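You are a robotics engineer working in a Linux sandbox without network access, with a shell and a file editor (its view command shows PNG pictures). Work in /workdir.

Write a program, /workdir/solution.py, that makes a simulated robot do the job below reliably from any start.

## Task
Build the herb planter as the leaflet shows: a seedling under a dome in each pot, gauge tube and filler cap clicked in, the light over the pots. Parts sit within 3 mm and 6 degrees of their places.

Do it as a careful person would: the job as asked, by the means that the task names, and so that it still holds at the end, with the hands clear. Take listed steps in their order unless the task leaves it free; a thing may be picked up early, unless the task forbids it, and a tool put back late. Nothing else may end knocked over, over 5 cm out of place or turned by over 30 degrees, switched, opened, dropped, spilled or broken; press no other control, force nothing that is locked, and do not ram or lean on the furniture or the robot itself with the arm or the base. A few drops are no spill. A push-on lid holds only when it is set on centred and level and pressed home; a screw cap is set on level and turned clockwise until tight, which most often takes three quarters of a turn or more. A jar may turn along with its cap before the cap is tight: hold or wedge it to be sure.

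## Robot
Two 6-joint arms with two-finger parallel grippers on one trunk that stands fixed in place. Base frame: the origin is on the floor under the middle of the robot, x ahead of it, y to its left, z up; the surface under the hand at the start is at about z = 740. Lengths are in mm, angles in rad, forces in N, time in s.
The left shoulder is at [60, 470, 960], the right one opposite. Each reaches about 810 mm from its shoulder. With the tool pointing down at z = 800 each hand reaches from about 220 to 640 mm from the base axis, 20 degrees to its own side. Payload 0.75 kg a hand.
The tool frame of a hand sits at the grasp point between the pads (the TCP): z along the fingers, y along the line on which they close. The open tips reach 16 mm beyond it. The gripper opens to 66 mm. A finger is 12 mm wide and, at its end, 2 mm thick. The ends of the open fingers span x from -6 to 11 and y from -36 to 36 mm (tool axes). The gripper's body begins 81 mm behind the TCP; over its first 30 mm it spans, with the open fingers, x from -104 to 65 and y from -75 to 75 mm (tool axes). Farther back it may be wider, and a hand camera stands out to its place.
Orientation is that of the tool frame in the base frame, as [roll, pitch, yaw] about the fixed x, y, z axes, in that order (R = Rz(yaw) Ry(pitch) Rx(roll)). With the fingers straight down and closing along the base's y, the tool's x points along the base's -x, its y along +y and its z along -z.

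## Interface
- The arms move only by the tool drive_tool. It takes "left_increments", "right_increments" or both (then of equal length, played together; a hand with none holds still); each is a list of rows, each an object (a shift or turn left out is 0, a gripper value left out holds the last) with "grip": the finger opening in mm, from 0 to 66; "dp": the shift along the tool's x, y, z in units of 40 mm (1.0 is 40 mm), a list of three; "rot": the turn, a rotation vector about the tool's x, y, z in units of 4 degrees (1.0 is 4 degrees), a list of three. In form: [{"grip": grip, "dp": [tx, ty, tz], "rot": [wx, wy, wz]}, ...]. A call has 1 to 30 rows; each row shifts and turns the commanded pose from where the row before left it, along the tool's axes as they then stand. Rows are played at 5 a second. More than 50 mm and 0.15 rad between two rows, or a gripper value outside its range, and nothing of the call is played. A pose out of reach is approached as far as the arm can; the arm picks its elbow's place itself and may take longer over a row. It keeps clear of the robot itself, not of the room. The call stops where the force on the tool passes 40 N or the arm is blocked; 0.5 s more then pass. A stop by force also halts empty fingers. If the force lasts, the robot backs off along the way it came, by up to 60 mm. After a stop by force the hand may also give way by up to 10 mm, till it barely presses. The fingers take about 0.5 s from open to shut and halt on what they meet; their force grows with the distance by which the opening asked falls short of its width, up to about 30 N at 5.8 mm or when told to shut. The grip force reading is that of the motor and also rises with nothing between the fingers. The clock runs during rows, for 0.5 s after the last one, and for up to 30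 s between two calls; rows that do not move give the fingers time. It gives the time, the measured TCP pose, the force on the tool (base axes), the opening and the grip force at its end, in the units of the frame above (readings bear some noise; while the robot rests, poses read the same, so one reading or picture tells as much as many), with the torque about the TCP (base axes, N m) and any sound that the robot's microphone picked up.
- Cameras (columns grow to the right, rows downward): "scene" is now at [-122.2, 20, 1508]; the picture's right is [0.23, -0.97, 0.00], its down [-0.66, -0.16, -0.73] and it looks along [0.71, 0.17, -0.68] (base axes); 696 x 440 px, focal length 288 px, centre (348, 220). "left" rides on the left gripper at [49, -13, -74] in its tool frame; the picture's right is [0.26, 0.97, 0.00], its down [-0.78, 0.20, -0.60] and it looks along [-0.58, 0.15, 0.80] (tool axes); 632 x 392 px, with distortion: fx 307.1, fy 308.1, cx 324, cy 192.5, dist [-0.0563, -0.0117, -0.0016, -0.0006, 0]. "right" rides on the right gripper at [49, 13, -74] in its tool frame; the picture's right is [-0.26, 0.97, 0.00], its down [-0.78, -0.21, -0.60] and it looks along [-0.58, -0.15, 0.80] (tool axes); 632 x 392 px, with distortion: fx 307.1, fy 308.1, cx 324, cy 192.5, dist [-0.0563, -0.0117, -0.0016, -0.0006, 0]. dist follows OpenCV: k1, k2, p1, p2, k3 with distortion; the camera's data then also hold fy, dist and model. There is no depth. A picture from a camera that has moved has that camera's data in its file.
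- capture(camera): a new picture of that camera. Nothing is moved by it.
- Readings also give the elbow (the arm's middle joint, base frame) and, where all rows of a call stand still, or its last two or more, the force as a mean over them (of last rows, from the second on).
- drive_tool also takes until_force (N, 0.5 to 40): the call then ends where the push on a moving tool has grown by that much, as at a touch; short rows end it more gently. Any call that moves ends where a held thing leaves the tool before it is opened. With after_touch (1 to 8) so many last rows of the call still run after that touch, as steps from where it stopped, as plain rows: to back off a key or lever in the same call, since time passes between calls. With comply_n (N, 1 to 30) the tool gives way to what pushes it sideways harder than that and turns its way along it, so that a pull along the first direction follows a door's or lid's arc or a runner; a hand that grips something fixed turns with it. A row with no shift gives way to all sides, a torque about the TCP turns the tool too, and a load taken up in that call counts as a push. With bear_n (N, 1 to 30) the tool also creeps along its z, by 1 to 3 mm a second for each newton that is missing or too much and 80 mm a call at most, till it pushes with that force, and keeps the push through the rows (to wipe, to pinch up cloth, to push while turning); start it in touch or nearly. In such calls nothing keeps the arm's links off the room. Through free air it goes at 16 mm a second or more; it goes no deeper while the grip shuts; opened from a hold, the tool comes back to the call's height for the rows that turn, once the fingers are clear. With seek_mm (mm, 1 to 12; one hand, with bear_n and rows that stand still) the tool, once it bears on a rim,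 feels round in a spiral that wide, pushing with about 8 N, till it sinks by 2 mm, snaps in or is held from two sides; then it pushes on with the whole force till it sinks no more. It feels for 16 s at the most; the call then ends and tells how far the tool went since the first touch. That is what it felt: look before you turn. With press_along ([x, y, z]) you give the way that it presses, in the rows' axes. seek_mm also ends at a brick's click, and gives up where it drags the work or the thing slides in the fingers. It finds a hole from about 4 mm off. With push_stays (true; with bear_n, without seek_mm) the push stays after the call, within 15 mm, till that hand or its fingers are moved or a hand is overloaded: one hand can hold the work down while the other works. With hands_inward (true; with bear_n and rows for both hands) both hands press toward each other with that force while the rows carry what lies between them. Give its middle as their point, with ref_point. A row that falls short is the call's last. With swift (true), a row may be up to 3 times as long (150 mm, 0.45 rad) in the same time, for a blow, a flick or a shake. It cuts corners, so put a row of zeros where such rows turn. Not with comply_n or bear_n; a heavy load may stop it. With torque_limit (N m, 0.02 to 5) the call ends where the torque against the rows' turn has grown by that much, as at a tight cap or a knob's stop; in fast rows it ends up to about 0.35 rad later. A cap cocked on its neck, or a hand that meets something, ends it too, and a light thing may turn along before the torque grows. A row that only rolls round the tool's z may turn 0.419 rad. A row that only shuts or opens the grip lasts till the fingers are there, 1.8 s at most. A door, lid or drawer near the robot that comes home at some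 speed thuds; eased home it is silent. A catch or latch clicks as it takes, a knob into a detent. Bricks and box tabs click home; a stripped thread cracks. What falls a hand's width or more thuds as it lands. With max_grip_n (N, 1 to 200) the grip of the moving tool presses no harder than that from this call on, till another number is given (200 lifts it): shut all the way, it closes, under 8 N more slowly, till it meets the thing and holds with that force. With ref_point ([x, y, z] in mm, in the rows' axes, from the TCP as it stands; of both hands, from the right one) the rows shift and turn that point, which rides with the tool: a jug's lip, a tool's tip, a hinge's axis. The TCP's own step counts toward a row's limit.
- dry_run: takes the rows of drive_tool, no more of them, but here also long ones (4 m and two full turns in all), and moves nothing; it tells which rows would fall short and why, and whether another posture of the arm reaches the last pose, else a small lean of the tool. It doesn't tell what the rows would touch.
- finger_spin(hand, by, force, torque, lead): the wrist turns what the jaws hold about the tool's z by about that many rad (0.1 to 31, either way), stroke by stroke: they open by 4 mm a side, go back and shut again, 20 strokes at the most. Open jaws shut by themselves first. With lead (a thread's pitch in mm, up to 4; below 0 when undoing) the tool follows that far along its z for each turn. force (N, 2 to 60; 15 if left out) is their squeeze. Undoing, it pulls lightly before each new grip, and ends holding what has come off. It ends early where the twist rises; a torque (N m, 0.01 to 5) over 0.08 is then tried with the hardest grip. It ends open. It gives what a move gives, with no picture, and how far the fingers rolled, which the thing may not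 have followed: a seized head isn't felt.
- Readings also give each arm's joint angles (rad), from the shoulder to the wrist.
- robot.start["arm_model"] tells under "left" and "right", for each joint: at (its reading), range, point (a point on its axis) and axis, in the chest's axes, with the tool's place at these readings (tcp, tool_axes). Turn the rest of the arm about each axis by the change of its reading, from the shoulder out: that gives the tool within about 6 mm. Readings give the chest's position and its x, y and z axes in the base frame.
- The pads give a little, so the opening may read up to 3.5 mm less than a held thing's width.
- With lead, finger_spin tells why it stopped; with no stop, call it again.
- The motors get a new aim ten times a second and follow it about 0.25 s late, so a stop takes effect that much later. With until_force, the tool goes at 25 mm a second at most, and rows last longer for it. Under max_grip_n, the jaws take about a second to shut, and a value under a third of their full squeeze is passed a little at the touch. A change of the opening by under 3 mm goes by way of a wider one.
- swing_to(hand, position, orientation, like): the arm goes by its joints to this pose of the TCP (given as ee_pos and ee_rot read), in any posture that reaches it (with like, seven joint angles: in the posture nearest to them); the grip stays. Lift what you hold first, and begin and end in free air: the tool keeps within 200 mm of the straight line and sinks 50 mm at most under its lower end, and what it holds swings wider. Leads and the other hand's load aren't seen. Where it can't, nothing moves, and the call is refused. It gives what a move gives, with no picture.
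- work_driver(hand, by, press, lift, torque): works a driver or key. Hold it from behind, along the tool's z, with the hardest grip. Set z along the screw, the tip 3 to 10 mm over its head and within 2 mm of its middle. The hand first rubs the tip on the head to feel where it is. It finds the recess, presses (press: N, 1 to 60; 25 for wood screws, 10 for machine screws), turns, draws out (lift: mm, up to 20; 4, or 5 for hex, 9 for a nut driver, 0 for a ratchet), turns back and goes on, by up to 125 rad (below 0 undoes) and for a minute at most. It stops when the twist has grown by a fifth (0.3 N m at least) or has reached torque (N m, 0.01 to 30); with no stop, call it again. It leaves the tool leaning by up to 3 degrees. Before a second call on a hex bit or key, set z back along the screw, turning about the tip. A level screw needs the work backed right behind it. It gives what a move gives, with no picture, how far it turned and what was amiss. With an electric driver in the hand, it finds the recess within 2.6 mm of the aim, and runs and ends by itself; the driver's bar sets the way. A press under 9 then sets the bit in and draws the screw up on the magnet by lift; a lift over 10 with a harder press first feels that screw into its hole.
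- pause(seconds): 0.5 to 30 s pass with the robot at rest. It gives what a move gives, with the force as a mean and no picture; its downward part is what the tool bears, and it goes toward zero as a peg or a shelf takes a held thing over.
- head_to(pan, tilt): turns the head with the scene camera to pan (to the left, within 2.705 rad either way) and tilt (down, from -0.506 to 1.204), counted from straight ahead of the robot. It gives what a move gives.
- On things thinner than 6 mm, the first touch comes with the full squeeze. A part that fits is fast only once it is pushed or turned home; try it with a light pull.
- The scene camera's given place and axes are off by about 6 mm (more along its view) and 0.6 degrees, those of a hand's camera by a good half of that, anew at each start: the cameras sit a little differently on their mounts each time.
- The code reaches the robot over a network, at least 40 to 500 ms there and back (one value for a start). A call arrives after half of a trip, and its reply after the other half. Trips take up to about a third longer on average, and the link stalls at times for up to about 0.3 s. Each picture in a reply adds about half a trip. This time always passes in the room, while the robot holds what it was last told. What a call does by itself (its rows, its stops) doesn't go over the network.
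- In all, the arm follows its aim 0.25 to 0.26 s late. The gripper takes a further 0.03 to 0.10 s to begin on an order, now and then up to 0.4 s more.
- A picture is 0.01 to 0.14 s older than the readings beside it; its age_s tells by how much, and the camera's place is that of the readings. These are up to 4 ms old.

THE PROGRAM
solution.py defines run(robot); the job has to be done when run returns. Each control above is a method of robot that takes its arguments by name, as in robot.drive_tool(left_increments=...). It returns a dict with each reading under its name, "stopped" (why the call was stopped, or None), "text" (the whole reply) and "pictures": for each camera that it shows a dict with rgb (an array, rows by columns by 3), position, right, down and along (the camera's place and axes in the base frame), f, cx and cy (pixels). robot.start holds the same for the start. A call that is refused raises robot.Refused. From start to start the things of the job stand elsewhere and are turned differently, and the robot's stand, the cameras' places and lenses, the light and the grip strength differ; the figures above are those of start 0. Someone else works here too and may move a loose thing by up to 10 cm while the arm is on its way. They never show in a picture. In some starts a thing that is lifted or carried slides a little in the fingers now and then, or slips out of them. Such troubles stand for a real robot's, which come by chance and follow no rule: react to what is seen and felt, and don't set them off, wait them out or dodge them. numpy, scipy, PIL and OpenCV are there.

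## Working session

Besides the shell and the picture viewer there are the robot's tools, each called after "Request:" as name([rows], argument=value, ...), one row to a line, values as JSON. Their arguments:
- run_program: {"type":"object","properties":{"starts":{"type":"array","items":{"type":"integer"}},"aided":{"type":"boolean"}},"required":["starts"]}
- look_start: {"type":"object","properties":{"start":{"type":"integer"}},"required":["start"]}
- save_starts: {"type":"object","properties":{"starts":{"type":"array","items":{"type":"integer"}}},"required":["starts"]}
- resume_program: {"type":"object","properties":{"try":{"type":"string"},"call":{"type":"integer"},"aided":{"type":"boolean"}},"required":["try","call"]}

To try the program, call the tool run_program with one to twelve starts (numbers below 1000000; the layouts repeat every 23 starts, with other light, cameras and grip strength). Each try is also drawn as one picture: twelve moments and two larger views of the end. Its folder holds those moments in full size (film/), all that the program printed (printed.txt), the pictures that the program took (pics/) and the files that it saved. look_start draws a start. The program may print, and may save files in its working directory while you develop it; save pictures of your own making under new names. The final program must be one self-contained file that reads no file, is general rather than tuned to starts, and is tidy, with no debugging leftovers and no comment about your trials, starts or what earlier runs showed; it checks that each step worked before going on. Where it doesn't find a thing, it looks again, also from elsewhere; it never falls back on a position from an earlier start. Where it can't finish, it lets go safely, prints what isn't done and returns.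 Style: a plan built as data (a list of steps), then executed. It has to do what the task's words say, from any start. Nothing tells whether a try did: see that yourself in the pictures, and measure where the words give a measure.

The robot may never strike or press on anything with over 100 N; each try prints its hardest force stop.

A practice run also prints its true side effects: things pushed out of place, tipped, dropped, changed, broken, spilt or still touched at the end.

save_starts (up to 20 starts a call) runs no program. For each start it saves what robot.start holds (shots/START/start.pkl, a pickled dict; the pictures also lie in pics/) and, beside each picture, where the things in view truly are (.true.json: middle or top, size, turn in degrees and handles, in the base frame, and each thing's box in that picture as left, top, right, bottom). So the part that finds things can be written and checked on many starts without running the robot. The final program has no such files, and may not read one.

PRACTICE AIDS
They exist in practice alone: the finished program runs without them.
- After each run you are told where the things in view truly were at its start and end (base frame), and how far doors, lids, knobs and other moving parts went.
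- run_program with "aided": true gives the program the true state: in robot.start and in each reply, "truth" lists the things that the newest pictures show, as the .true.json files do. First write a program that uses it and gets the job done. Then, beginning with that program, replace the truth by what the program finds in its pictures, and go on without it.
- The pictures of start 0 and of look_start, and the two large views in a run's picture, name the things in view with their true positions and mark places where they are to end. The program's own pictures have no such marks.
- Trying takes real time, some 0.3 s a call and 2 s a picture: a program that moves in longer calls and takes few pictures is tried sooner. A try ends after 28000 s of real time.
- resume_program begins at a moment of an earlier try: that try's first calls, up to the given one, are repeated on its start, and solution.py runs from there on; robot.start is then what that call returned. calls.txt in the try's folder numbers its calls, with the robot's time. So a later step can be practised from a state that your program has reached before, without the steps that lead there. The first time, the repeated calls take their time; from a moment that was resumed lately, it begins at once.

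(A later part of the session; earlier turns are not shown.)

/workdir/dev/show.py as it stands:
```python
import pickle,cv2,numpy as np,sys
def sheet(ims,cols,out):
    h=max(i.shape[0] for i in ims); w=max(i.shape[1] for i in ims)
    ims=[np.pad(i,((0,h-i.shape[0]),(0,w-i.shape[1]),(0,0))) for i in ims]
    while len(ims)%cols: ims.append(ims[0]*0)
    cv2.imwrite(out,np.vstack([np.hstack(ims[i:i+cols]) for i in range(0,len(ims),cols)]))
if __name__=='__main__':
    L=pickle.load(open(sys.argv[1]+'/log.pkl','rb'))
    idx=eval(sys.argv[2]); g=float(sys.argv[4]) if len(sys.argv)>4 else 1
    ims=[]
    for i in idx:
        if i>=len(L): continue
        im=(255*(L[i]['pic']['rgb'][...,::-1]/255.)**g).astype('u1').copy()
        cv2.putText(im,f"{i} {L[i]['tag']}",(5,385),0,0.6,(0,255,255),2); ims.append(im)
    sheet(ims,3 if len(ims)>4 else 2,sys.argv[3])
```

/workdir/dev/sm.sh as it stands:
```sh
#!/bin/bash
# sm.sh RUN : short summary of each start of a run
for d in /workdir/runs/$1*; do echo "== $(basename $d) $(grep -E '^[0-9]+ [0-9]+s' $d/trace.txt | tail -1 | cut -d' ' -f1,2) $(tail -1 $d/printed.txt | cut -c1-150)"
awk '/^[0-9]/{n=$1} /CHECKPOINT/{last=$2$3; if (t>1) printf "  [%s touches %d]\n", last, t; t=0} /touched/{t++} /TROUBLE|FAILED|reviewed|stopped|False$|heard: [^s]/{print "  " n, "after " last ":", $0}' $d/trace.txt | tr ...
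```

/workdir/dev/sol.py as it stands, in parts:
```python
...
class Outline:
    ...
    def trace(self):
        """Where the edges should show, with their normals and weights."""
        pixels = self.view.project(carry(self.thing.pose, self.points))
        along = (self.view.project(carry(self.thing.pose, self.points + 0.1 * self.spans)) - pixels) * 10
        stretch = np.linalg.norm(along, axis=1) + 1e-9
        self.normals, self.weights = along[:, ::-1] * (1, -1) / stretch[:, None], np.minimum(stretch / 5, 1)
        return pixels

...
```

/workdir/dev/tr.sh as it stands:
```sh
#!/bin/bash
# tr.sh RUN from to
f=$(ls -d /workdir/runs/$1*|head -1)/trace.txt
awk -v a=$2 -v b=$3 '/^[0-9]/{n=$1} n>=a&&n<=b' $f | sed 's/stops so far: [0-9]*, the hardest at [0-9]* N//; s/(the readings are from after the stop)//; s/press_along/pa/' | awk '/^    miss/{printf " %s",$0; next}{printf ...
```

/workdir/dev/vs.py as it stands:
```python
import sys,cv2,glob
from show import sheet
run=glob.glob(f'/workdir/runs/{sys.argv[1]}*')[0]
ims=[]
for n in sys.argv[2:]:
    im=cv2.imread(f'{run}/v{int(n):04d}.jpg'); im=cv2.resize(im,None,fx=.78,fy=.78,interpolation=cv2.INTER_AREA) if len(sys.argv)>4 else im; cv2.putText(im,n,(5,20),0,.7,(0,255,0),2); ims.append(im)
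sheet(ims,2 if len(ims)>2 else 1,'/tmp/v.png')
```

```bash
cd /workdir/dev; cat > t52.py <<'E'
import re,glob,sys,numpy as np
for f in sorted(glob.glob(f'/workdir/runs/{sys.argv[1]}*/trace.txt')):
    n=0; first=False; out=[]; cnt=0
    for l in open(f):
        if l[0].isdigit(): n=int(l.split()[0])
        if 'route' in l: first=True
        m=re.match(r'\s+load (.*) step \[(.*?)\] \[(.*?)\].*rating (\S+) seen (\d+)',l)
        if m:
            r=np.array(m[2].split(),float); t=np.array(m[3].split(),float)
            if first: cnt+=1
            if first and (abs(t).max()>1.8 or abs(r).max()>3.5 or float(m[4])<.7): out.append(f'{n} {m[1]} {r} {t} {m[4]} {m[5]}')
            first=False
    print(f.split('/')[-2],cnt); [print('   ',' '.join(o.split())) for o in out]
E
python t52.py 032
```

```text
032_start1 24
    270 pot [-0.1 0.2 0. ] [ 0.4 -0. 2. ] 0.99 211
    293 pot [-0.3 0.2 0. ] [-0.1 0. -0.1] 0.66 226
    341 seedling [ 0.2 -1.3 -0. ] [ 1. -0.1 -1.9] 0.93 61
    427 seedling [-0.1 -3.3 0. ] [ 0.5 0. -3.1] 0.95 60
    464 seedling [-0.7 1. 0.4] [ 0.1 0.1 -3. ] 0.97 51
    701 lamp [-0.1 -1.2 0.3] [ 1.3 -0.1 -1.9] 0.89 110
032_start10 21
    256 pot [-0.1 0.1 -0. ] [-0.2 -0.1 -0.7] 0.61 228
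    279 pot [-0.2 0.2 -0. ] [ 0.1 -0.1 0.4] 0.62 227
    326 seedling [-0.7 1.1 0.1] [ 0.2 -0. -1.1] 0.69 59
032_start11 23
    227 gauge tube [0.1 2.8 0.1] [ 0.2 -0.3 -2.3] 1.12 150
    431 seedling [ 0.1 -1. 0. ] [ 1.4 -0.2 -2.6] 0.86 56
    493 seedling [ 0.5 -0.8 -0. ] [ 1.3 0.1 -2. ] 0.89 54
    566 seedling [ 0.3 -1.3 -0.1] [ 2.2 -0.1 -3.8] 0.93 58
032_start12 20
    209 pot [ 0.1 0.1 -0.1] [-1. -0.3 2.1] 0.75 238
    238 pot [ 0.1 0.1 -0.1] [-1.1 -0.3 2.3] 0.77 239
    261 pot [ 0.1 0.3 -0. ] [-0.2 -0.3 -1. ] 0.69 229
    284 pot [ 0.1 0.2 -0.1] [-0.5 -0.3 -0.2] 0.55 230
    334 seedling [ 0.4 -1.8 -0. ] [ 2. -0.1 -1. ] 0.72 57
    384 seedling [ 0.3 0.4 -0. ] [ 0.5 -0.1 -1.9] 0.68 60
    430 seedling [ 0.6 -1.4 -0.2] [ 0.9 0. -3.2] 0.82 56
032_start13 26
    342 pot [-0. -0.2 0. ] [-0.4 0. -0.4] 0.66 230
    372 pot [-0. 0. 0.] [0.1 0. 0.1] 0.61 232
    397 pot [-0.1 0.1 0. ] [ 0.1 0.1 -0.5] 0.60 228
    423 seedling [ 0.3 -1.1 -0.1] [ 1.8 0.1 -1.9] 0.95 59
    454 seedling [-0. -1.2 0. ] [ 1.2 -0. -2.2] 0.91 61
    486 seedling [ 0.4 -1.3 -0.1] [ 1.2 -0. -2.2] 0.95 60
032_start3 21
    315 pot [-0.1 0.1 0. ] [-0.4 0. 1.4] 0.55 232
    338 pot [ 0. 0. -0.] [-0.1 -0. 0.3] 0.56 235
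    390 seedling [-0.1 -1.2 -0.2] [ 2. 0.2 -4.2] 0.75 59
    417 seedling [ 0.2 -0.6 -0. ] [ 1.1 -0.1 0.2] 0.64 55
    442 seedling [ 0.1 -0.2 -0. ] [ 1.2 -0.1 -0.4] 0.66 55
    466 seedling [ 0.1 -1. -0. ] [ 1.5 -0. -0.4] 0.62 55
032_start4 20
    385 seedling [-0.4 -0.9 0. ] [ 1.8 0.1 -4.3] 0.84 59
    420 seedling [-0.3 -0.4 0. ] [ 2. 0.2 -3.5] 0.96 51
    465 seedling [-0.6 1.7 0.3] [-1.1 -0.1 -3.2] 0.85 56
032_start5 22
    236 pot [ 0. 0.2 -0. ] [ 0.1 -0. -0.5] 0.65 228
    287 pot [-0.6 -0.8 -0. ] [-0.4 0.4 -0.9] 0.69 197
    383 seedling [-0.1 -0.3 0.1] [ 1.6 0.1 -3.2] 0.74 52
    408 seedling [-0. -0.1 -0. ] [ 0.9 -0.2 -1.7] 0.69 52
    647 post [ 0.4 -0.7 0.2] [1.1 0.3 2.1] 1.06 86
032_start6 21
    122 deck [ 0.1 -1.3 0.3] [ 0.5 -0.3 -0.1] 0.51 235
    342 pot [ 0.3 0.6 -0. ] [-0.6 -0.1 2.1] 0.60 227
    365 pot [-0.2 0.3 -0. ] [ 0.5 -0.2 0.2] 0.60 228
    504 seedling [ 0.8 1.9 -0.4] [-1.9 0.1 -1.9] 0.89 47
    537 dome [-0. 3.7 0. ] [-0.8 -0. 0.2] 0.69 128
032_start7 21
    255 pot [-0.6 0.2 0. ] [ 0.3 0.1 -0.5] 0.64 225
    331 seedling [ 0.2 -1.8 -0. ] [ 2.4 -0. -1.1] 0.68 56
    364 seedling [-0.1 -1.1 0. ] [1.3 0.1 0. ] 0.66 58
    390 seedling [-0.2 -0.6 0. ] [ 1.7 0.2 -3.9] 0.80 55
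    416 seedling [ 0.3 -1. -0. ] [ 1.5 -0.1 -0.8] 0.68 57
    440 seedling [-0.1 -0.2 -0. ] [ 0.4 -0.2 0.9] 0.64 52
    595 post [-0.4 -2.3 0. ] [ 2.7 -0. 1.1] 0.87 93
032_start8 21
    179 filler cap [-0.4 -6.9 0.3] [-0. -0.2 0.3] 0.74 64
    396 seedling [ 0.1 -1.8 -0. ] [ 2. -0.1 -3.2] 0.92 62
    422 seedling [ 0.2 -1.4 -0.2] [ 1.9 0.2 -3.9] 0.80 59
    609 dome [0.8 0. 0.2] [-0.3 -0.3 -4.3] 0.79 120
032_start9 0
```

```bash
cd /workdir/dev; ./sm.sh 031_start5 230 | cut -c1-230 | head -30
```

```text
== 031_start5 577 1286s undone ['pot 2', 'pot 4', 'seedling 1', 'seedling 2', 'seedling 3', 'seedling 4', 'dome 1', 'dome 2', 'dome 3', 'dome 4', 'post', 'lamp'] cpu 179
 [gaugetube touches 2]
 254 after pot1: verdict pot 2 rating 0.39 False
 261 after pot1: verdict pot 2 rating 0.43 False
 261 after pot1: TROUBLE the pot 2 is not in its seat
 267 after pot1: verdict pot 2 rating 0.48 False
 267 after pot1: verdict pot 3 rating 0.57 False
 267 after pot1: verdict pot 4 rating 0.61 False
 267 after pot1: reviewed; lost ['pot'] missing ['pot'] not upright []
 274 after pot1: reviewed; lost [] missing [] not upright []
 300 after pot1: verdict pot 2 rating 0.31 False
 307 after pot1: verdict pot 2 rating 0.59 False
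 307 after pot1: TROUBLE the pot 2 is not in its seat
 313 after pot1: verdict pot 2 rating 0.52 False
 313 after pot1: verdict pot 4 rating 0.60 False
 313 after pot1: reviewed; lost ['pot'] missing ['pot'] not upright []
 320 after pot1: verdict pot 2 rating 0.60 False
 320 after pot1: verdict pot 4 rating 0.52 False
 320 after pot1: reviewed; lost ['pot'] missing ['pot'] not upright []
 327 after pot1: verdict pot 2 rating 0.58 False
 327 after pot1: verdict pot 4 rating 0.54 False
 327 after pot1: reviewed; lost ['pot'] missing ['pot'] not upright []
 334 after pot1: verdict pot 2 rating 0.46 False
 334 after pot1: verdict pot 4 rating 0.50 False
 334 after pot1: reviewed; lost ['pot'] missing ['pot'] not upright []
 340 after pot1: reviewed; lost ['pot'] missing ['pot'] not upright []
 347 after pot1: reviewed; lost [] missing [] not upright [('pot', [284.0, 291.0, 766.0], 77)]
 352 after pot1: TROUBLE the pot has moved
 372 after pot1: 372 816s l 26 [263. 51.8 851. ] F [-0.4 4.7 -0.1] gap 0.0 23.8 stopped in row 12 (left hand): the held thing left the tool; the commanded pose is now the measured one
 372 after pot1: TROUBLE the pot slipped out
```

```bash
cd /workdir/dev; ./tr.sh 031_start5 347 420 260 | cut -c1-260 | head -90; python vs.py 031_start5 347 352 358 361 2>&1 | tail -1; ls ../runs/031_start5/v03[4-7]*.jpg
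```

```text
347 capture left
 fit_seated pot step [0. 0. 0.] [0. 0. 0.] doubt [3. 3. 2.] [2. 2. 2.5] rating 0.00 seen 0 vs truth [ 11.8 -8.4 -33.5]
 verdict pot 2 rating 0.00 True
 fit_seated pot step [0. 0. 0.] [0. 0. 0.] doubt [3. 3. 2.] [2. 2. 2.5] rating 0.00 seen 0 vs truth [ 48.9 -129.3 -28.5]
 verdict pot 4 rating 0.00 True
 reviewed; lost [] missing [] not upright [('pot', [284.0, 291.0, 766.0], 77)]
 route 2.6 pot True left tilt 24 q [0.71, 0.94, 1.0, -0.0, 0.78, -0.0] [1.24, 0.44, 1.85, -0.49, 0.58, 1.06]
348 772s l 19 [518.6 75.7 856.1] F [-1.9 0.8 3. ] gap 66.1 0.0 
349 capture left
 refit pot step [ 0. 0. -0.] [0. 0.9 0. ] doubt [0.1 0.1 0. ] [0.4 0.3 0.5] rating 0.90 seen 213 vs truth [-3.7 -0.5 -0.4]
350 774s l 6 [545.2 54.8 819.6] F [-1.1 0.5 2.7] gap 66.1 0.1 
351 776s l 7 [549.5 54.5 821.9] F [ 2.8 -2.9 1.1] gap 66.1 0.1 miss [ 2.4 1.8 -1.2] [ 0.1 -0.2 -0. ]
352 capture left
 refit pot step [0. 0. 0.] [0. 0. 0.] doubt [0.1 0.1 0. ] [0.6 0.4 0.6] rating 0.26 seen 232 vs truth [-47.7 -43.5 -0.4]
 refit pot step [0. 0. 0.] [43.8 43.6 0. ] doubt [0.1 0.1 0. ] [0.4 0.1 0.3] rating 1.03 seen 177 vs truth [-3.8 0.1 -0.4]
 TROUBLE the pot has moved
353 779s l 10 [551.5 52.4 854.7] F [ 2.3 -0.7 -3.4] gap 66.1 0.0 
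354 780s l 0 {'position': [551.5, 52.4, 869.7], 'orientation': [3.14, 0.45, 2.42]} [547.1 55. 855.6] F [-7.8 6.6 -0.3] gap 66.1 0.0 
 route 2.8 pot True left tilt 24 q [0.6, 0.98, 0.93, 0.06, 0.82, -0.14] [1.24, 0.44, 1.85, -0.49, 0.58, 1.06]
355 782s l 7 [558.8 120.3 845.5] F [ 6.9 -4.8 -1. ] gap 66.1 0.0 
356 capture left
 refit pot step [ 0. 0. -0.] [ 0. -0.2 0. ] doubt [0.1 0.1 0. ] [0.4 0.3 0.5] rating 0.83 seen 211 vs truth [-3.8 -0.1 -0.4]
357 784s l 6 [589.3 98.9 819.2] F [-2.6 1.8 2.7] gap 66.1 0.1 
358 786s l 7 [590.2 98.7 816.2] F [ 5.6 -2.4 0.2] gap 66.1 0.1 miss [-1. 2.2 -6.9] [0.3 0.1 0.1]
359 capture left
 refit pot step [0. 0. 0.] [0.2 0.4 0. ] doubt [0.1 0.1 0. ] [0.3 0.2 0.3] rating 0.62 seen 237 vs truth [-3.6 0.3 -0.4]
360 789s l 7 [592.4 96.9 821.8] F [ 0.5 -0.8 2.4] gap 66.1 0.0 miss [ 1. -0.1 5.7] [-0.2 -0.2 -0.1]
361 791s l 7 [592.4 95.4 803. ] F [ 1.6 -1.4 2. ] gap 66.1 0.1 miss [ 1. -1.6 3.5] [-0.2 -0.5 -0. ]
362 793s l 7 [589.2 96.9 796. ] F [-6.6 5.7 2.5] gap 66.1 0.0 miss [-2.3 0.1 -3.8] [ 0.4 0.6 -0.3]
363 795s l 7 [592.2 98.3 796.2] F [ 4.2 -2.6 0.3] gap 66.1 0.0 miss [ 1.4 1.3 -2.3] [-0.2 0.1 0.2]
364 797s l 7 [592.3 97.6 798.8] F [ 2.9 -2.7 2. ] gap 66.1 0.1 miss [0.6 0.1 0.6] [ 0. -0. 0.]
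365 798s l 3 [592.2 96.5 798.7] F [ 6.3 -3.6 3.5] gap 48.4 33.0 
366 801s l 9 [593. 95.2 821.7] F [ 1. -0.7 -4.3] gap 48.4 33.2 
367 806s l 20 [267.2 35.9 898.9] F [ 0.7 0.7 16.5] gap 48.4 33.2 
368 capture left
 load pot step [-0.4 5.7 0.1] [-1.4 -0.1 -2.9] doubt [0.6 0.2 0.9] [0.1 0.1 0.3] rating 0.67 seen 187 vs truth [-4.5 0. 1.6]
 refit deck step [0. 0. 0.1] [-0. -0.2 0. ] doubt [0.1 0.1 0.1] [0.2 0.2 0.2] rating 0.99 seen 160 vs truth [-3.4 -1.3 4. ]
369 809s l 7 [272. 34.4 896.4] F [ 3.2 1. 20. ] gap 48.4 33.3 
370 812s l 6 [272.1 33.3 885.2] F [ 6.3 0.8 27. ] gap 46.7 32.8 miss [11.8 -4.7 12.4] [-1.9 -0.8 1. ]
371 capture left
 load pot step [-0.4 16.1 0.2] [-9.1 0. -6.4] doubt [1.7 0.2 1.6] [0.3 0.2 0.3] rating 0.94 seen 152 vs truth [-5.3 0.5 1. ]
 refit deck step [ 0. 0. -0.] [-0.7 0.3 0. ] doubt [0.1 0.1 0.1] [0.2 0.2 0.2] rating 0.96 seen 190 vs truth [-4.1 -1. 4. ]
372 816s l 26 [263. 51.8 851. ] F [-0.4 4.7 -0.1] gap 0.0 23.8 stopped in row 12 (left hand): the held thing left the tool; the commanded pose is now the measured one
 TROUBLE the pot slipped out
373 817s l 3 [263.1 51.4 851.4] F [0. 3.7 0.4] gap 0.0 24.5 
374 819s l 10 [265.8 44.3 897. ] F [ 0.6 -0.2 -4. ] gap 0.0 23.8 
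375 820s l 0 {'position': [265.8, 44.3, 912.0], 'orientation': [3.08, 0.65, 2.54]} [263.8 49.8 895.3] F [-0.4 -0.1 -3.3] gap 0.0 24.4 
376 825s l 22 [ 314.2 107. 1016.8] F [ 0.4 -2.1 2.5] gap 66.1 0.0 
377 capture left
378 829s l 16 [ 221.2 107.8 1011. ] F [ 3.4 -6.6 1.8] gap 66.1 0.0 
379 capture left
380 833s l 16 [ 203.8 16.1 1016.1] F [ 0.2 -1.7 2.6] gap 66.1 0.0 
381 capture left
 fit_seated pot step [-0.1 -1.3 0. ] [-0.6 -0.7 1.5] doubt [1. 1.1 2. ] [0.9 0.8 0.5] rating 0.61 seen 385 vs truth [ 6.9 -9.9 -32. ]
 verdict pot 2 rating 0.61 True
 fit_seated pot step [-1.1 0.3 -0. ] [ 1. 0.3 -3.6] doubt [0.9 1.2 2. ] [0.9 0.8 0.6] rating 0.56 seen 164 vs truth [ 52.5 -129.5 -26.1]
 verdict pot 4 rating 0.56 False
 reviewed; lost [] missing [] not upright [('pot', [284.0, 291.0, 766.0], 77), ('pot', [311.0, 62.0, 826.0], 78)]
 route 4.8 pot True left tilt 16 q [0.66, 1.09, 0.87, 0.84, 1.87, 0.9] [1.1, 0.44, 1.79, 0.11, 0.65, -0.32]
382 840s l 9 [317.7 56.2 907.3] F [ 0.9 -1.6 2.9] gap 66.1 0.1 
383 capture left
 refit pot step [ 0. 0. -0.1] [-0.3 0.2 0. ] doubt [0.1 0.1 0.4] [0.2 0.3 0.5] rating 1.07 seen 103 vs truth [-3.5 -1.4 -0.5]
384 844s l 14 [342.3 70. 877.5] F [-6.9 4.2 2.2] gap 66.1 0.1 
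385 846s l 7 [347.3 70.5 877.3] F [-7.8 5.7 1.5] gap 66.1 0.1 miss [ 2. 1.4 -1.4] [-0.4 0.3 0.3]
386 capture left
 refit pot step [ 0. 0. -0.1] [1.2 1. 0. ] doubt [0.1 0.1 0.4] [0.3 0.3 0.4] rating 0.79 seen 217 vs truth [-2.3 -0.4 -0.5]
387 848s l 6 [345.8 70.1 872.4] F [-6.3 4.9 2.1] gap 66.1 0.1 miss [-0.7 0. 0.7] [ 0. 0. -0.1]
388 850s l 7 [346.5 71.2 834.3] F [-9.2 7. 2.7] gap 66.1 0.0 miss [-0. 1. 0.2] [0.1 0.2 0.3]
389 852s l 3 [347.9 70.3 833.5] F [ 1.9 -1.2 2.9] gap 48.1 32.9 
390 854s l 9 [343.9 61.7 870.2] F [ 3.3 -1.4 -3.2] gap 48.1 32.5 
391 860s l 28 [276.1 36.8 905.9] F [ 4.2 -2. 17.3] gap 48.1 33.3 
392 capture left
 load pot step [-0.4 3.2 0. ] [-0.7 0.3 -0.7] doubt [0.5 0.2 1. ] [0.1 0.1 0.3] rating 0.71 seen 220 vs truth [-2.3 -0.1 0.4]
 refit deck step [ 0. 0. -0.] [ 0.7 -0.6 0. ] doubt [0.1 0.1 0.1] [0.2 0.4 0.4] rating 0.83 seen 110 vs truth [-3.4 -0.6 4. ]
393 863s l 6 [276.8 34.8 905.5] F [ 4.4 -1.6 20.5] gap 48.1 33.1 
394 865s l 6 [277.1 32.9 904.6] F [ 5.7 0.7 31.5] gap 48.4 33.2 miss [15.4 -7.7 22. ] [-2.9 -1.7 1.3]
395 capture left
 load pot step [-0.3 12. 0. ] [-2.9 0.3 -0.5] doubt [0.6 0.2 0.9] [0.1 0.1 0.3] rating 0.72 seen 214 vs truth [-3. -0.4 0.3]
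 refit deck step [0. 0. 0.] [0. 0. 0.] doubt [0.1 0.1 0.2] [0.2 0.3 0.3] rating 0.75 seen 81 vs truth [-3.4 -0.6 4. ]
396 869s l 14 [253. 40.1 862.4] F [-0.3 1.3 3.2] gap 0.0 24.0 stopped in row 14 (left hand): the held thing left the tool; the commanded pose is now the measured one
 TROUBLE the pot slipped out
397 870s l 3 [253.1 39.9 862.6] F [-0.5 0.5 0.3] gap 0.0 24.2 
398 873s l 10 [253.9 37.9 902.4] F [ 0.7 -0.6 -3.9] gap 0.0 24.2 
399 874s l 0 {'position': [253.9, 37.9, 917.4], 'orientation': [-3.12, 0.49, 1.8]} [251. 42.8 901.4] F [ 0. 1.5 -3.5] gap 0.0 24.4 
400 878s l 15 [ 300.1 87.5 1017.2] F [ 0.9 -0.9 2.5] gap 66.1 0.1 
401 capture left
402 882s l 16 [ 209.9 94. 1009.6] F [ 3.3 -7. 2. ] gap 66.1 0.2 
403 capture left
404 885s l 16 [ 186.8 3.8 1016.9] F [ 1.4 -2.3 2.9] gap 66.1 0.0 

../runs/031_start5/v0340.jpg
../runs/031_start5/v0347.jpg
../runs/031_start5/v0349.jpg
../runs/031_start5/v0352.jpg
../runs/031_start5/v0356.jpg
../runs/031_start5/v0359.jpg
../runs/031_start5/v0368.jpg
../runs/031_start5/v0371.jpg
```

```bash
cd /workdir; ls; cd dev; ls; wc -l src/*.py
```

```text
dev
pics
runs
shots
solution.py
start0
__pycache__
build.py
cache_worlds.py
deckfit.py
design.py
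dims.py
dv.py
ed.py
exp.py
harness.py
kin0.py
mock.py
mon.sh
mosaic.py
plan_draw.py
plot.py
show.py
sm.sh
sol.py
src
src_old1
src_old2
src_old3
sv.py
t1.py
t10.py
t11.py
t12.py
t13.py
t14.py
t15.py
t16.py
t17.py
t18.py
t19.py
t2.py
t20.py
t21.py
t22.py
t23.py
t24.py
t3.py
t30.py
t31.py
t32.py
t33.py
t4.py
t40.py
t41.py
t5.py
t50.py
t51.py
t52.py
t6.py
t7.py
t8.py
t9.py
tr.sh
vis.py
vs.py
worlds
xlib.py
    28 src/00_head.py
    80 src/10_geometry.py
   147 src/20_shapes.py
    53 src/25_parts.py
    82 src/30_kinematics.py
   339 src/40_vision.py
   194 src/50_search.py
   216 src/60_world.py
   188 src/70_arm.py
    18 src/75_plan.py
   293 src/80_planning.py
   372 src/90_build.py
  2010 total
```

```bash
cd /workdir/dev; cat src/90_build.py
```

```text
# ---------------------------------------------------------------- doing the job

# Where each hand looks from at first: x, y toward the other side, z, heading and tilt in degrees.
SURVEY = {
    "right": [(350, 0, 980, 40, 10), (370, -110, 1000, 110, -15), (460, -70, 980, 70, 15), (320, -80, 1000, 10, -15),
              (260, -210, 1030, 10, -10), (500, -170, 990, 70, 0), (470, -290, 980, -40, -10), (540, -370, 980, 40, -10),
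              (440, -530, 1010, 110, -15), (370, -400, 1030, 20, -25)],
    "left": [(310, -180, 1040, 10, -20), (320, -50, 990, 10, -10), (400, -100, 980, 70, 10), (440, -140, 1010, 130, -25),
             (410, -360, 1050, 30, -25), (540, -440, 1020, -50, -20), (450, -450, 990, -30, -15), (400, -380, 980, -85, 5)]}
PARKED = (170, -560, 1020, -30, 0)
HEAD = [(0.0, 0.85), (0.25, 0.75), (-0.25, 0.75)]
TRIES = 12
IN_HAND = np.array([1.5 * DEG, 4 * DEG, 1.0 * DEG, 2.0, 0.4, 2.0])


def sided(side, x, y, z, heading, tilt):
    return tool_pose((x, SENSE[side] * y, z), SENSE[side] * heading * DEG, tilt * DEG)


class Builder:
    def __init__(self, robot):
        self.robot, self.world = robot, World()
        self.arms = [Arm(robot, side) for side in SURVEY]
        self.head_poses = itertools.cycle(HEAD)

    # ------------------------------------------------------------ moving and looking

    def park(self, arm):
        parked = sided(arm.side, *PARKED)
        if length(arm.miss(parked)) > 60:
            arm.follow(find_way(arm, self.world, parked, arm.gap, 0))

    def go(self, arm, goal, gap=None):
        if goal is None:
            raise Trouble(f"the {arm.side} hand has no place to look from")
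        for other in self.arms:
            if other is not arm:
                self.park(other)
        arm.follow(find_way(arm, self.world, goal, max(gap or 0, arm.gap)), gap)

    def look_round(self, point):
        """Pictures from three sides of all that lies round a point."""
        arm, views = next(arm for arm in self.arms if arm.side == nearest_side(point)), []
        out, points = point - SHOULDER[arm.side], circle(point[2], 65, 8, point)
        for swing in (-80, 0, 80):
            like = tool_pose(point, math.atan2(out[1], out[0]) + swing * DEG)
            self.go(arm, find_outlook(arm, self.world, points, like, (290, 330, 380)), OPEN)
            views.append(arm.look())
        return views

    def find_lost(self):
        """Looks for what is not where it was, close by at first and then all over the table. Tells if all is found."""
        world = self.world
        while world.lost:
            thing = world.lost[0]
            last = world.ground(thing.middle[None])[0]
            for point in [last, *sorted(world.spots(190, 30), key=lambda spot: length(spot - last))]:
                world.review(self.look_round(point + 20 * UP), point, 170)
                if thing not in world.lost:
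                    break
            else:
                print(f"The {thing.shape.name} is nowhere to be seen.")
                return False
        return True

    def confirm(self, view, thing, shift=8.0):
        """Makes sure that a thing is where it is thought to be."""
        before = thing.pose
        if self.world.refit([view], thing, shift).rating < SEEN and self.world.refit([view], thing, 30.0).rating < SURE:
            self.world.lose(thing)
            raise Trouble(f"the {thing.shape.name} is not where it was")
        if np.abs(carry(thing.pose, thing.shape.skin) - carry(before, thing.shape.skin)).max() > shift + 6:
            raise Trouble(f"the {thing.shape.name} has moved")

    def fit_load(self, arm, view):
        """Finds how the load sits between the fingers: as it was gripped, or else wherever it has slid to."""
        fits = []
        for hold, spread in ((arm.gripped, IN_HAND), (arm.hold, IN_HAND * (2, 4, 2, 4, 1, 4))):
            if not fits or fits[0].rating < SURE:
                arm.load.pose = view.tool @ hold
                fits.append(best_fit(arm.load, [view], self.world.things, spread, view.tool))
        fit = fits[-1] if fits[-1].rating > fits[0].rating + 0.1 else fits[0]
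        fit.update()
        arm.hold = invert(view.tool) @ arm.load.pose
        return fit

    def look_at(self, arm, thing, like, points=None):
        """A picture of a thing, or of some points of it, from close by."""
        points = carry(thing.pose, thing.shape.skin[::5] if points is None else points)
        distances = np.array([150, 190, 240]) + 0.6 * np.ptp(points, axis=0).max()
        self.go(arm, find_outlook(arm, self.world, points, like, distances, [thing]))
        return arm.look()

    def peek(self, arm, guide, seat, clear):
        """A tool pose with the load near its seat, from which the camera has a good view of the guide."""
        tool, view, rated = raised(seat, clear + 22) @ invert(arm.hold), copy.copy(arm.view), []
        view.gap, view.layers = arm.gap, {}
        ahead, side = np.cross(tool[:3, 1], UP), tool[:3, 1] * (1, 1, 0)
        size = 30 + arm.load.shape.radius / 3
        load, others = Thing(arm.load.shape, tool), self.world.without(arm.load)
        for back, across, up in lattice((-1, 0, 1, 2), (-2, -1, 0, 1, 2), (0, 0.8)) * size:
            pose = frame(across * side - back * ahead + up * UP) @ tool
            load.pose = pose @ arm.hold
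            points = np.vstack([carry(pose, hand_points(arm.gap)[0]), carry(load.pose, load.shape.skin)])
            if strain(arm, pose) < np.inf and room_for(points, others).min() > 14:
                view.reading = arm.calibration.reading_for(pose)
                view.update()
                outline = Outline(view, guide, others + [load])
                if len(outline.points) > 10:
                    rated.append((outline.doubt(raised(seat, clear)[:3, 3]) + 10 / len(outline.points) + length([back, across, up]) / (12 * size), pose))
        return min(rated, key=lambda pair: pair[0], default=(0, tool))[1]

    # ------------------------------------------------------------ handling

    def pick(self, route):
        arm, thing, grip = route.arm, route.thing, route.grip
        thing.pose = route.start
        self.confirm(self.look_at(arm, thing, thing.pose @ route.grasp, circle(0, 12) + grip.at), thing)
        above = carry(thing.pose, thing.shape.skin)[:, 2].max() - carry(thing.pose, grip.at)[2] + 20
        self.go(arm, raised(thing.pose @ route.grasp, above + 4), min(grip.width + 15, OPEN))
        arm.nudge(thing.pose @ route.grasp, above)
        self.confirm(arm.look(), thing, 3.0)
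        tool = thing.pose @ route.grasp
        arm.settle(tool, above - 7, 2.0)
        arm.lower(tool, 0, 1.5)
        arm.grip(0)
        if not -4.5 < arm.gap - grip.width < 2.5:
            arm.grip(max(arm.gap, grip.width) + 10)
            raise Trouble(f"the fingers missed the {thing.shape.name}")
        arm.load, arm.width, arm.hold = thing, arm.gap, invert(arm.pose) @ thing.pose
        arm.hold[1, 3] -= carry(arm.hold, grip.at)[1]
        arm.gripped, arm.route = arm.hold, route
        if thing.shape is not TROUGH:
            arm.rise(30)

    def release(self, arm, grip):
        thing, arm.load = arm.load, None
        arm.grip(grip.width + 8)
        arm.rise(min(60, carry(thing.pose, thing.shape.skin)[:, 2].max() - arm.pose[2, 3] + 30))
        arm.reset()

    def put_down(self, arm, grip, end):
        thing = arm.load
        self.go(arm, raised(end, 20) @ invert(arm.hold))
        self.fit_load(arm, arm.look())
        arm.nudge(end @ invert(arm.hold), 16)
        arm.lower(end @ invert(arm.hold), 6, 3.0)
        arm.ease(arm.touch(5), 2)
        self.release(arm, grip)
        thing.pose = frame(thing.pose[:3, 3] * (1, 1, 0) + end[2, 3] * UP, end[:3, :3])

    def slide(self, arm, grip, end):
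        trough, tool = arm.load, end @ invert(arm.hold)
        arm.follow(raised(glide(trough.pose, end), 8) @ invert(arm.hold), pace=8)
        arm.nudge(tool, 0)
        arm.ease(arm.reading, 3)
        self.release(arm, grip._replace(width=10))
        trough.pose = upright(*trough.pose[:2, 3], TABLE, yaw_of(trough.pose))
        self.confirm(self.look_at(arm, trough, tool), trough, 30.0)

    def fit_lean(self, views, guide):
        """The post has play in its socket, so what goes on it has to follow its lean."""
        if guide.shape is POST:
            best_fit(guide, views, self.world.things, spread_of(0.3, 0.3, 1.0, 1.0))

    def sight(self, arm, step, seat, first=False):
        """Looks at the load and at the planter, and gives the tool's pose for a seat in its guide's frame."""
        view, guide = arm.look(), self.world.built[step.on]
        self.fit_load(arm, view)
        if first:
            self.confirm(view, self.world.base, 3.0)
        else:
            self.world.refit([view], self.world.base, 1.0, 90)
        self.fit_lean([view], guide)
        return guide.pose @ seat @ invert(arm.hold)

    def insert(self, step, route):
        arm, guide = route.arm, self.world.built[step.on]
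        seat = invert(guide.pose) @ raised(route.end, -step.drop)
        self.go(arm, self.peek(arm, guide if step.shape is LAMP else self.world.base, guide.pose @ seat, step.clear))
        tool = self.sight(arm, step, seat, first=True)
        self.go(arm, raised(tool, step.clear + 16))
        arm.clicked = False
        for aside in (0 * UP, 0 * UP, *circle(0, 1.0, 5)):
            arm.nudge(tool, step.clear + 10)
            tool = self.sight(arm, step, seat)
            if self.seat(arm, step, frame(aside) @ tool):
                break
            arm.rise(step.clear + 16 - arm.miss(tool)[2])
        else:
            raise Trouble(f"the {step.name} does not go into its seat")
        self.release(arm, route.grip)
        route.thing.pose = guide.pose @ seat
        if step.clicks and not arm.clicked:
            raise Trouble(f"the {step.name} has popped out")

    def seat(self, arm, step, tool):
        """Brings the load down into its seat, and tells whether it got there. It is pressed hard only in the hole."""
        if step.entry < step.clear - 5:
            arm.settle(tool, step.clear + 4, 1.5)
            arm.lower(tool, *((step.drop + 12, 1.8) if step.drop else (step.entry + 4.5, 0.7)))
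        else:
            arm.settle(tool, step.entry + 4.5, 0.7)
        if step.drop:
            arm.lower(tool, step.drop)
            return True

        def home():
            return arm.clicked if step.clicks else arm.miss(tool)[2] < 3.5

        rest, gentle = arm.touch(step.entry + 5), np.clip(200 / length(arm.hold[:3, 3]), 3, 8)
        log("touched", arm.miss(tool))
        for force in (gentle, 10, 16, 22, 27) if step.clicks else (gentle, 8):
            miss = arm.miss(tool)
            if home() or length(miss[:2]) > 6 or (force > gentle and miss[2] > step.entry - 3.5):
                break
            rest = arm.press(rest, force)
            log("pressed", force, arm.miss(tool))
            if 8 < arm.miss(tool)[2] < miss[2] - 4:
                arm.ease(rest, 4)
                rest = arm.touch(arm.miss(tool)[2])
                log("touched on", arm.miss(tool))
        done = home()
        arm.ease(rest, 4)
        log("rested", arm.miss(tool))
        return done or home()

    def faulty(self, views, parts, looseness=1.0):
        """The steps whose parts the pictures do not show in their seats, each with its part's rating."""
        world, faults = self.world, {}
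        world.refit(views, world.base, 3.0)
        for step, thing in parts:
            self.fit_lean(views, world.built[step.on])
            rating, sits = world.fit_seated(views, step, thing, looseness)
            if not sits:
                faults[step.name] = rating
        return faults

    def verify(self, views, parts):
        """Counts the parts as built in, unless closer looks too show them out of their seats."""
        world, faults = self.world, self.faulty(views, parts)
        for step, thing in parts:
            if step.name in faults:
                thing.pose = world.built[step.on].pose @ step.seat
                fault = self.faulty(self.look_round(thing.middle), [(step, thing)], 2.0)
                if fault:
                    world.built.pop(step.name, None)
                    if fault[step.name] < SURE:
                        world.lose(thing)
                    raise Trouble(f"the {step.name} is not in its seat")
            world.built[step.name] = thing

    def free_hands(self):
        """Gets the hands clear after a trouble, setting down what they still hold."""
        for arm in self.arms:
            if arm.load:
                with contextlib.suppress(Trouble):
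                    arm.drive([], rest=3)
            if arm.emptied:
                self.world.lose(arm.load)
                arm.load = None
            if arm.load and arm.load.shape is TROUGH:
                self.release(arm, arm.route.grip)
            elif arm.reading[2, 3] < 960:
                arm.rise(40)
                arm.reset()
            if arm.load:
                self.put_down(arm, arm.route.grip, find_rest(arm, self.world))

    # ------------------------------------------------------------ the steps

    def survey(self):
        """Looks the table over with the head and both hands."""
        self.world, views = World(), []
        for arm in self.arms:
            arm.calibration = Calibration(arm.side, arm.calibration.given_mount)
            arm.follow([sided(arm.side, *PARKED)], OPEN)
        pan, tilt = next(self.head_poses)
        self.robot.head_to(pan=pan, tilt=tilt)
        overview = View(self.robot.capture(camera="scene")["pictures"]["scene"])
        for arm in self.arms:
            for spot in SURVEY[arm.side]:
                arm.follow([sided(arm.side, *spot)])
                views.append(arm.look())
            arm.follow([sided(arm.side, *PARKED)])
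        self.world.survey(overview, views)
        return True

    def site_trough(self):
        """Makes one move toward having the trough within good reach, and tells whether it is there."""
        route = find_siting_move(self.arms, self.world)
        if route:
            show_route(route)
            self.pick(route)
            (self.slide if route.thing.shape is TROUGH else self.put_down)(route.arm, route.grip, route.end)
        return route is None

    def advance(self, step):
        """Makes one move toward a step, and tells whether the step is done."""
        if step.name in self.world.built:
            return True
        seat = self.world.built[step.on].pose @ step.seat
        ends = raised(seat, step.drop) @ turns_of(step.shape)
        route = find_move(self.arms, self.world, self.world.loose(step.shape), ends, step.clear + 16 - step.drop)
        if not route:
            raise Trouble(f"no grasp takes the {step.name} to its seat")
        show_route(route)
        self.pick(route)
        if not route.final:
            self.put_down(route.arm, route.grip, route.end)
            return False
        self.insert(step, route)
        self.verify([self.look_at(route.arm, route.thing, route.thing.pose @ route.grasp)], [(step, route.thing)])
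        return True

    def in_order(self):
        """The plan's steps; of like ones, those first that lie farthest from the arm on the parts' side."""
        for shape, steps in itertools.groupby(PLAN, lambda step: step.shape):
            shoulder = SHOULDER[nearest_side(np.mean([thing.middle for thing in self.world.all(shape) or [self.world.base]], 0))]
            seats = seats_on(self.world.built["trough"].pose)
            yield from sorted(steps, key=lambda step: -length(seats[step.name][:3, 3] - shoulder))

    def inspect(self):
        """Looks once more at the outer parts of the finished planter."""
        built = self.world.built
        parts = [(step, built[step.name]) for step in PLAN if step.name in built and step.shape in (CAP, TUBE, DOME, LAMP)]
        self.verify(self.look_round(built["deck"].middle + 30 * UP), parts)
        return True

    def withdraw(self):
        self.free_hands()
        for arm in self.arms:
            self.park(arm)
        return True

    def work(self, move, *arguments):
        """Repeats a move till it tells that it is done, clearing up after each trouble."""
        troubled = False
        for _ in range(TRIES):
            try:
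                if troubled:
                    self.free_hands()
                    troubled = False
                if move != self.withdraw and not self.find_lost():
                    break
                if move(*arguments):
                    return True
            except (Trouble, self.robot.Refused) as trouble:
                print(f"Trying again, since {trouble}.")
                log("TROUBLE", trouble)
                troubled = True
        return False

    def undone(self):
        return [step.name for step in PLAN if step.name not in self.world.built]

    def build(self):
        """Works through the plan, and once more if the last look finds fault with a part."""
        for _ in range(2):
            if not all(self.work(self.advance, step) for step in self.in_order()):
                break
            if self.work(self.inspect) and not self.undone():
                break


def run(robot):
    builder = Builder(robot)
    if builder.work(builder.survey):
        builder.work(builder.site_trough)
        builder.build()
    builder.work(builder.withdraw)
    print("Not done: " + ", ".join(builder.undone()) if builder.undone() else "The planter is built.")
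```

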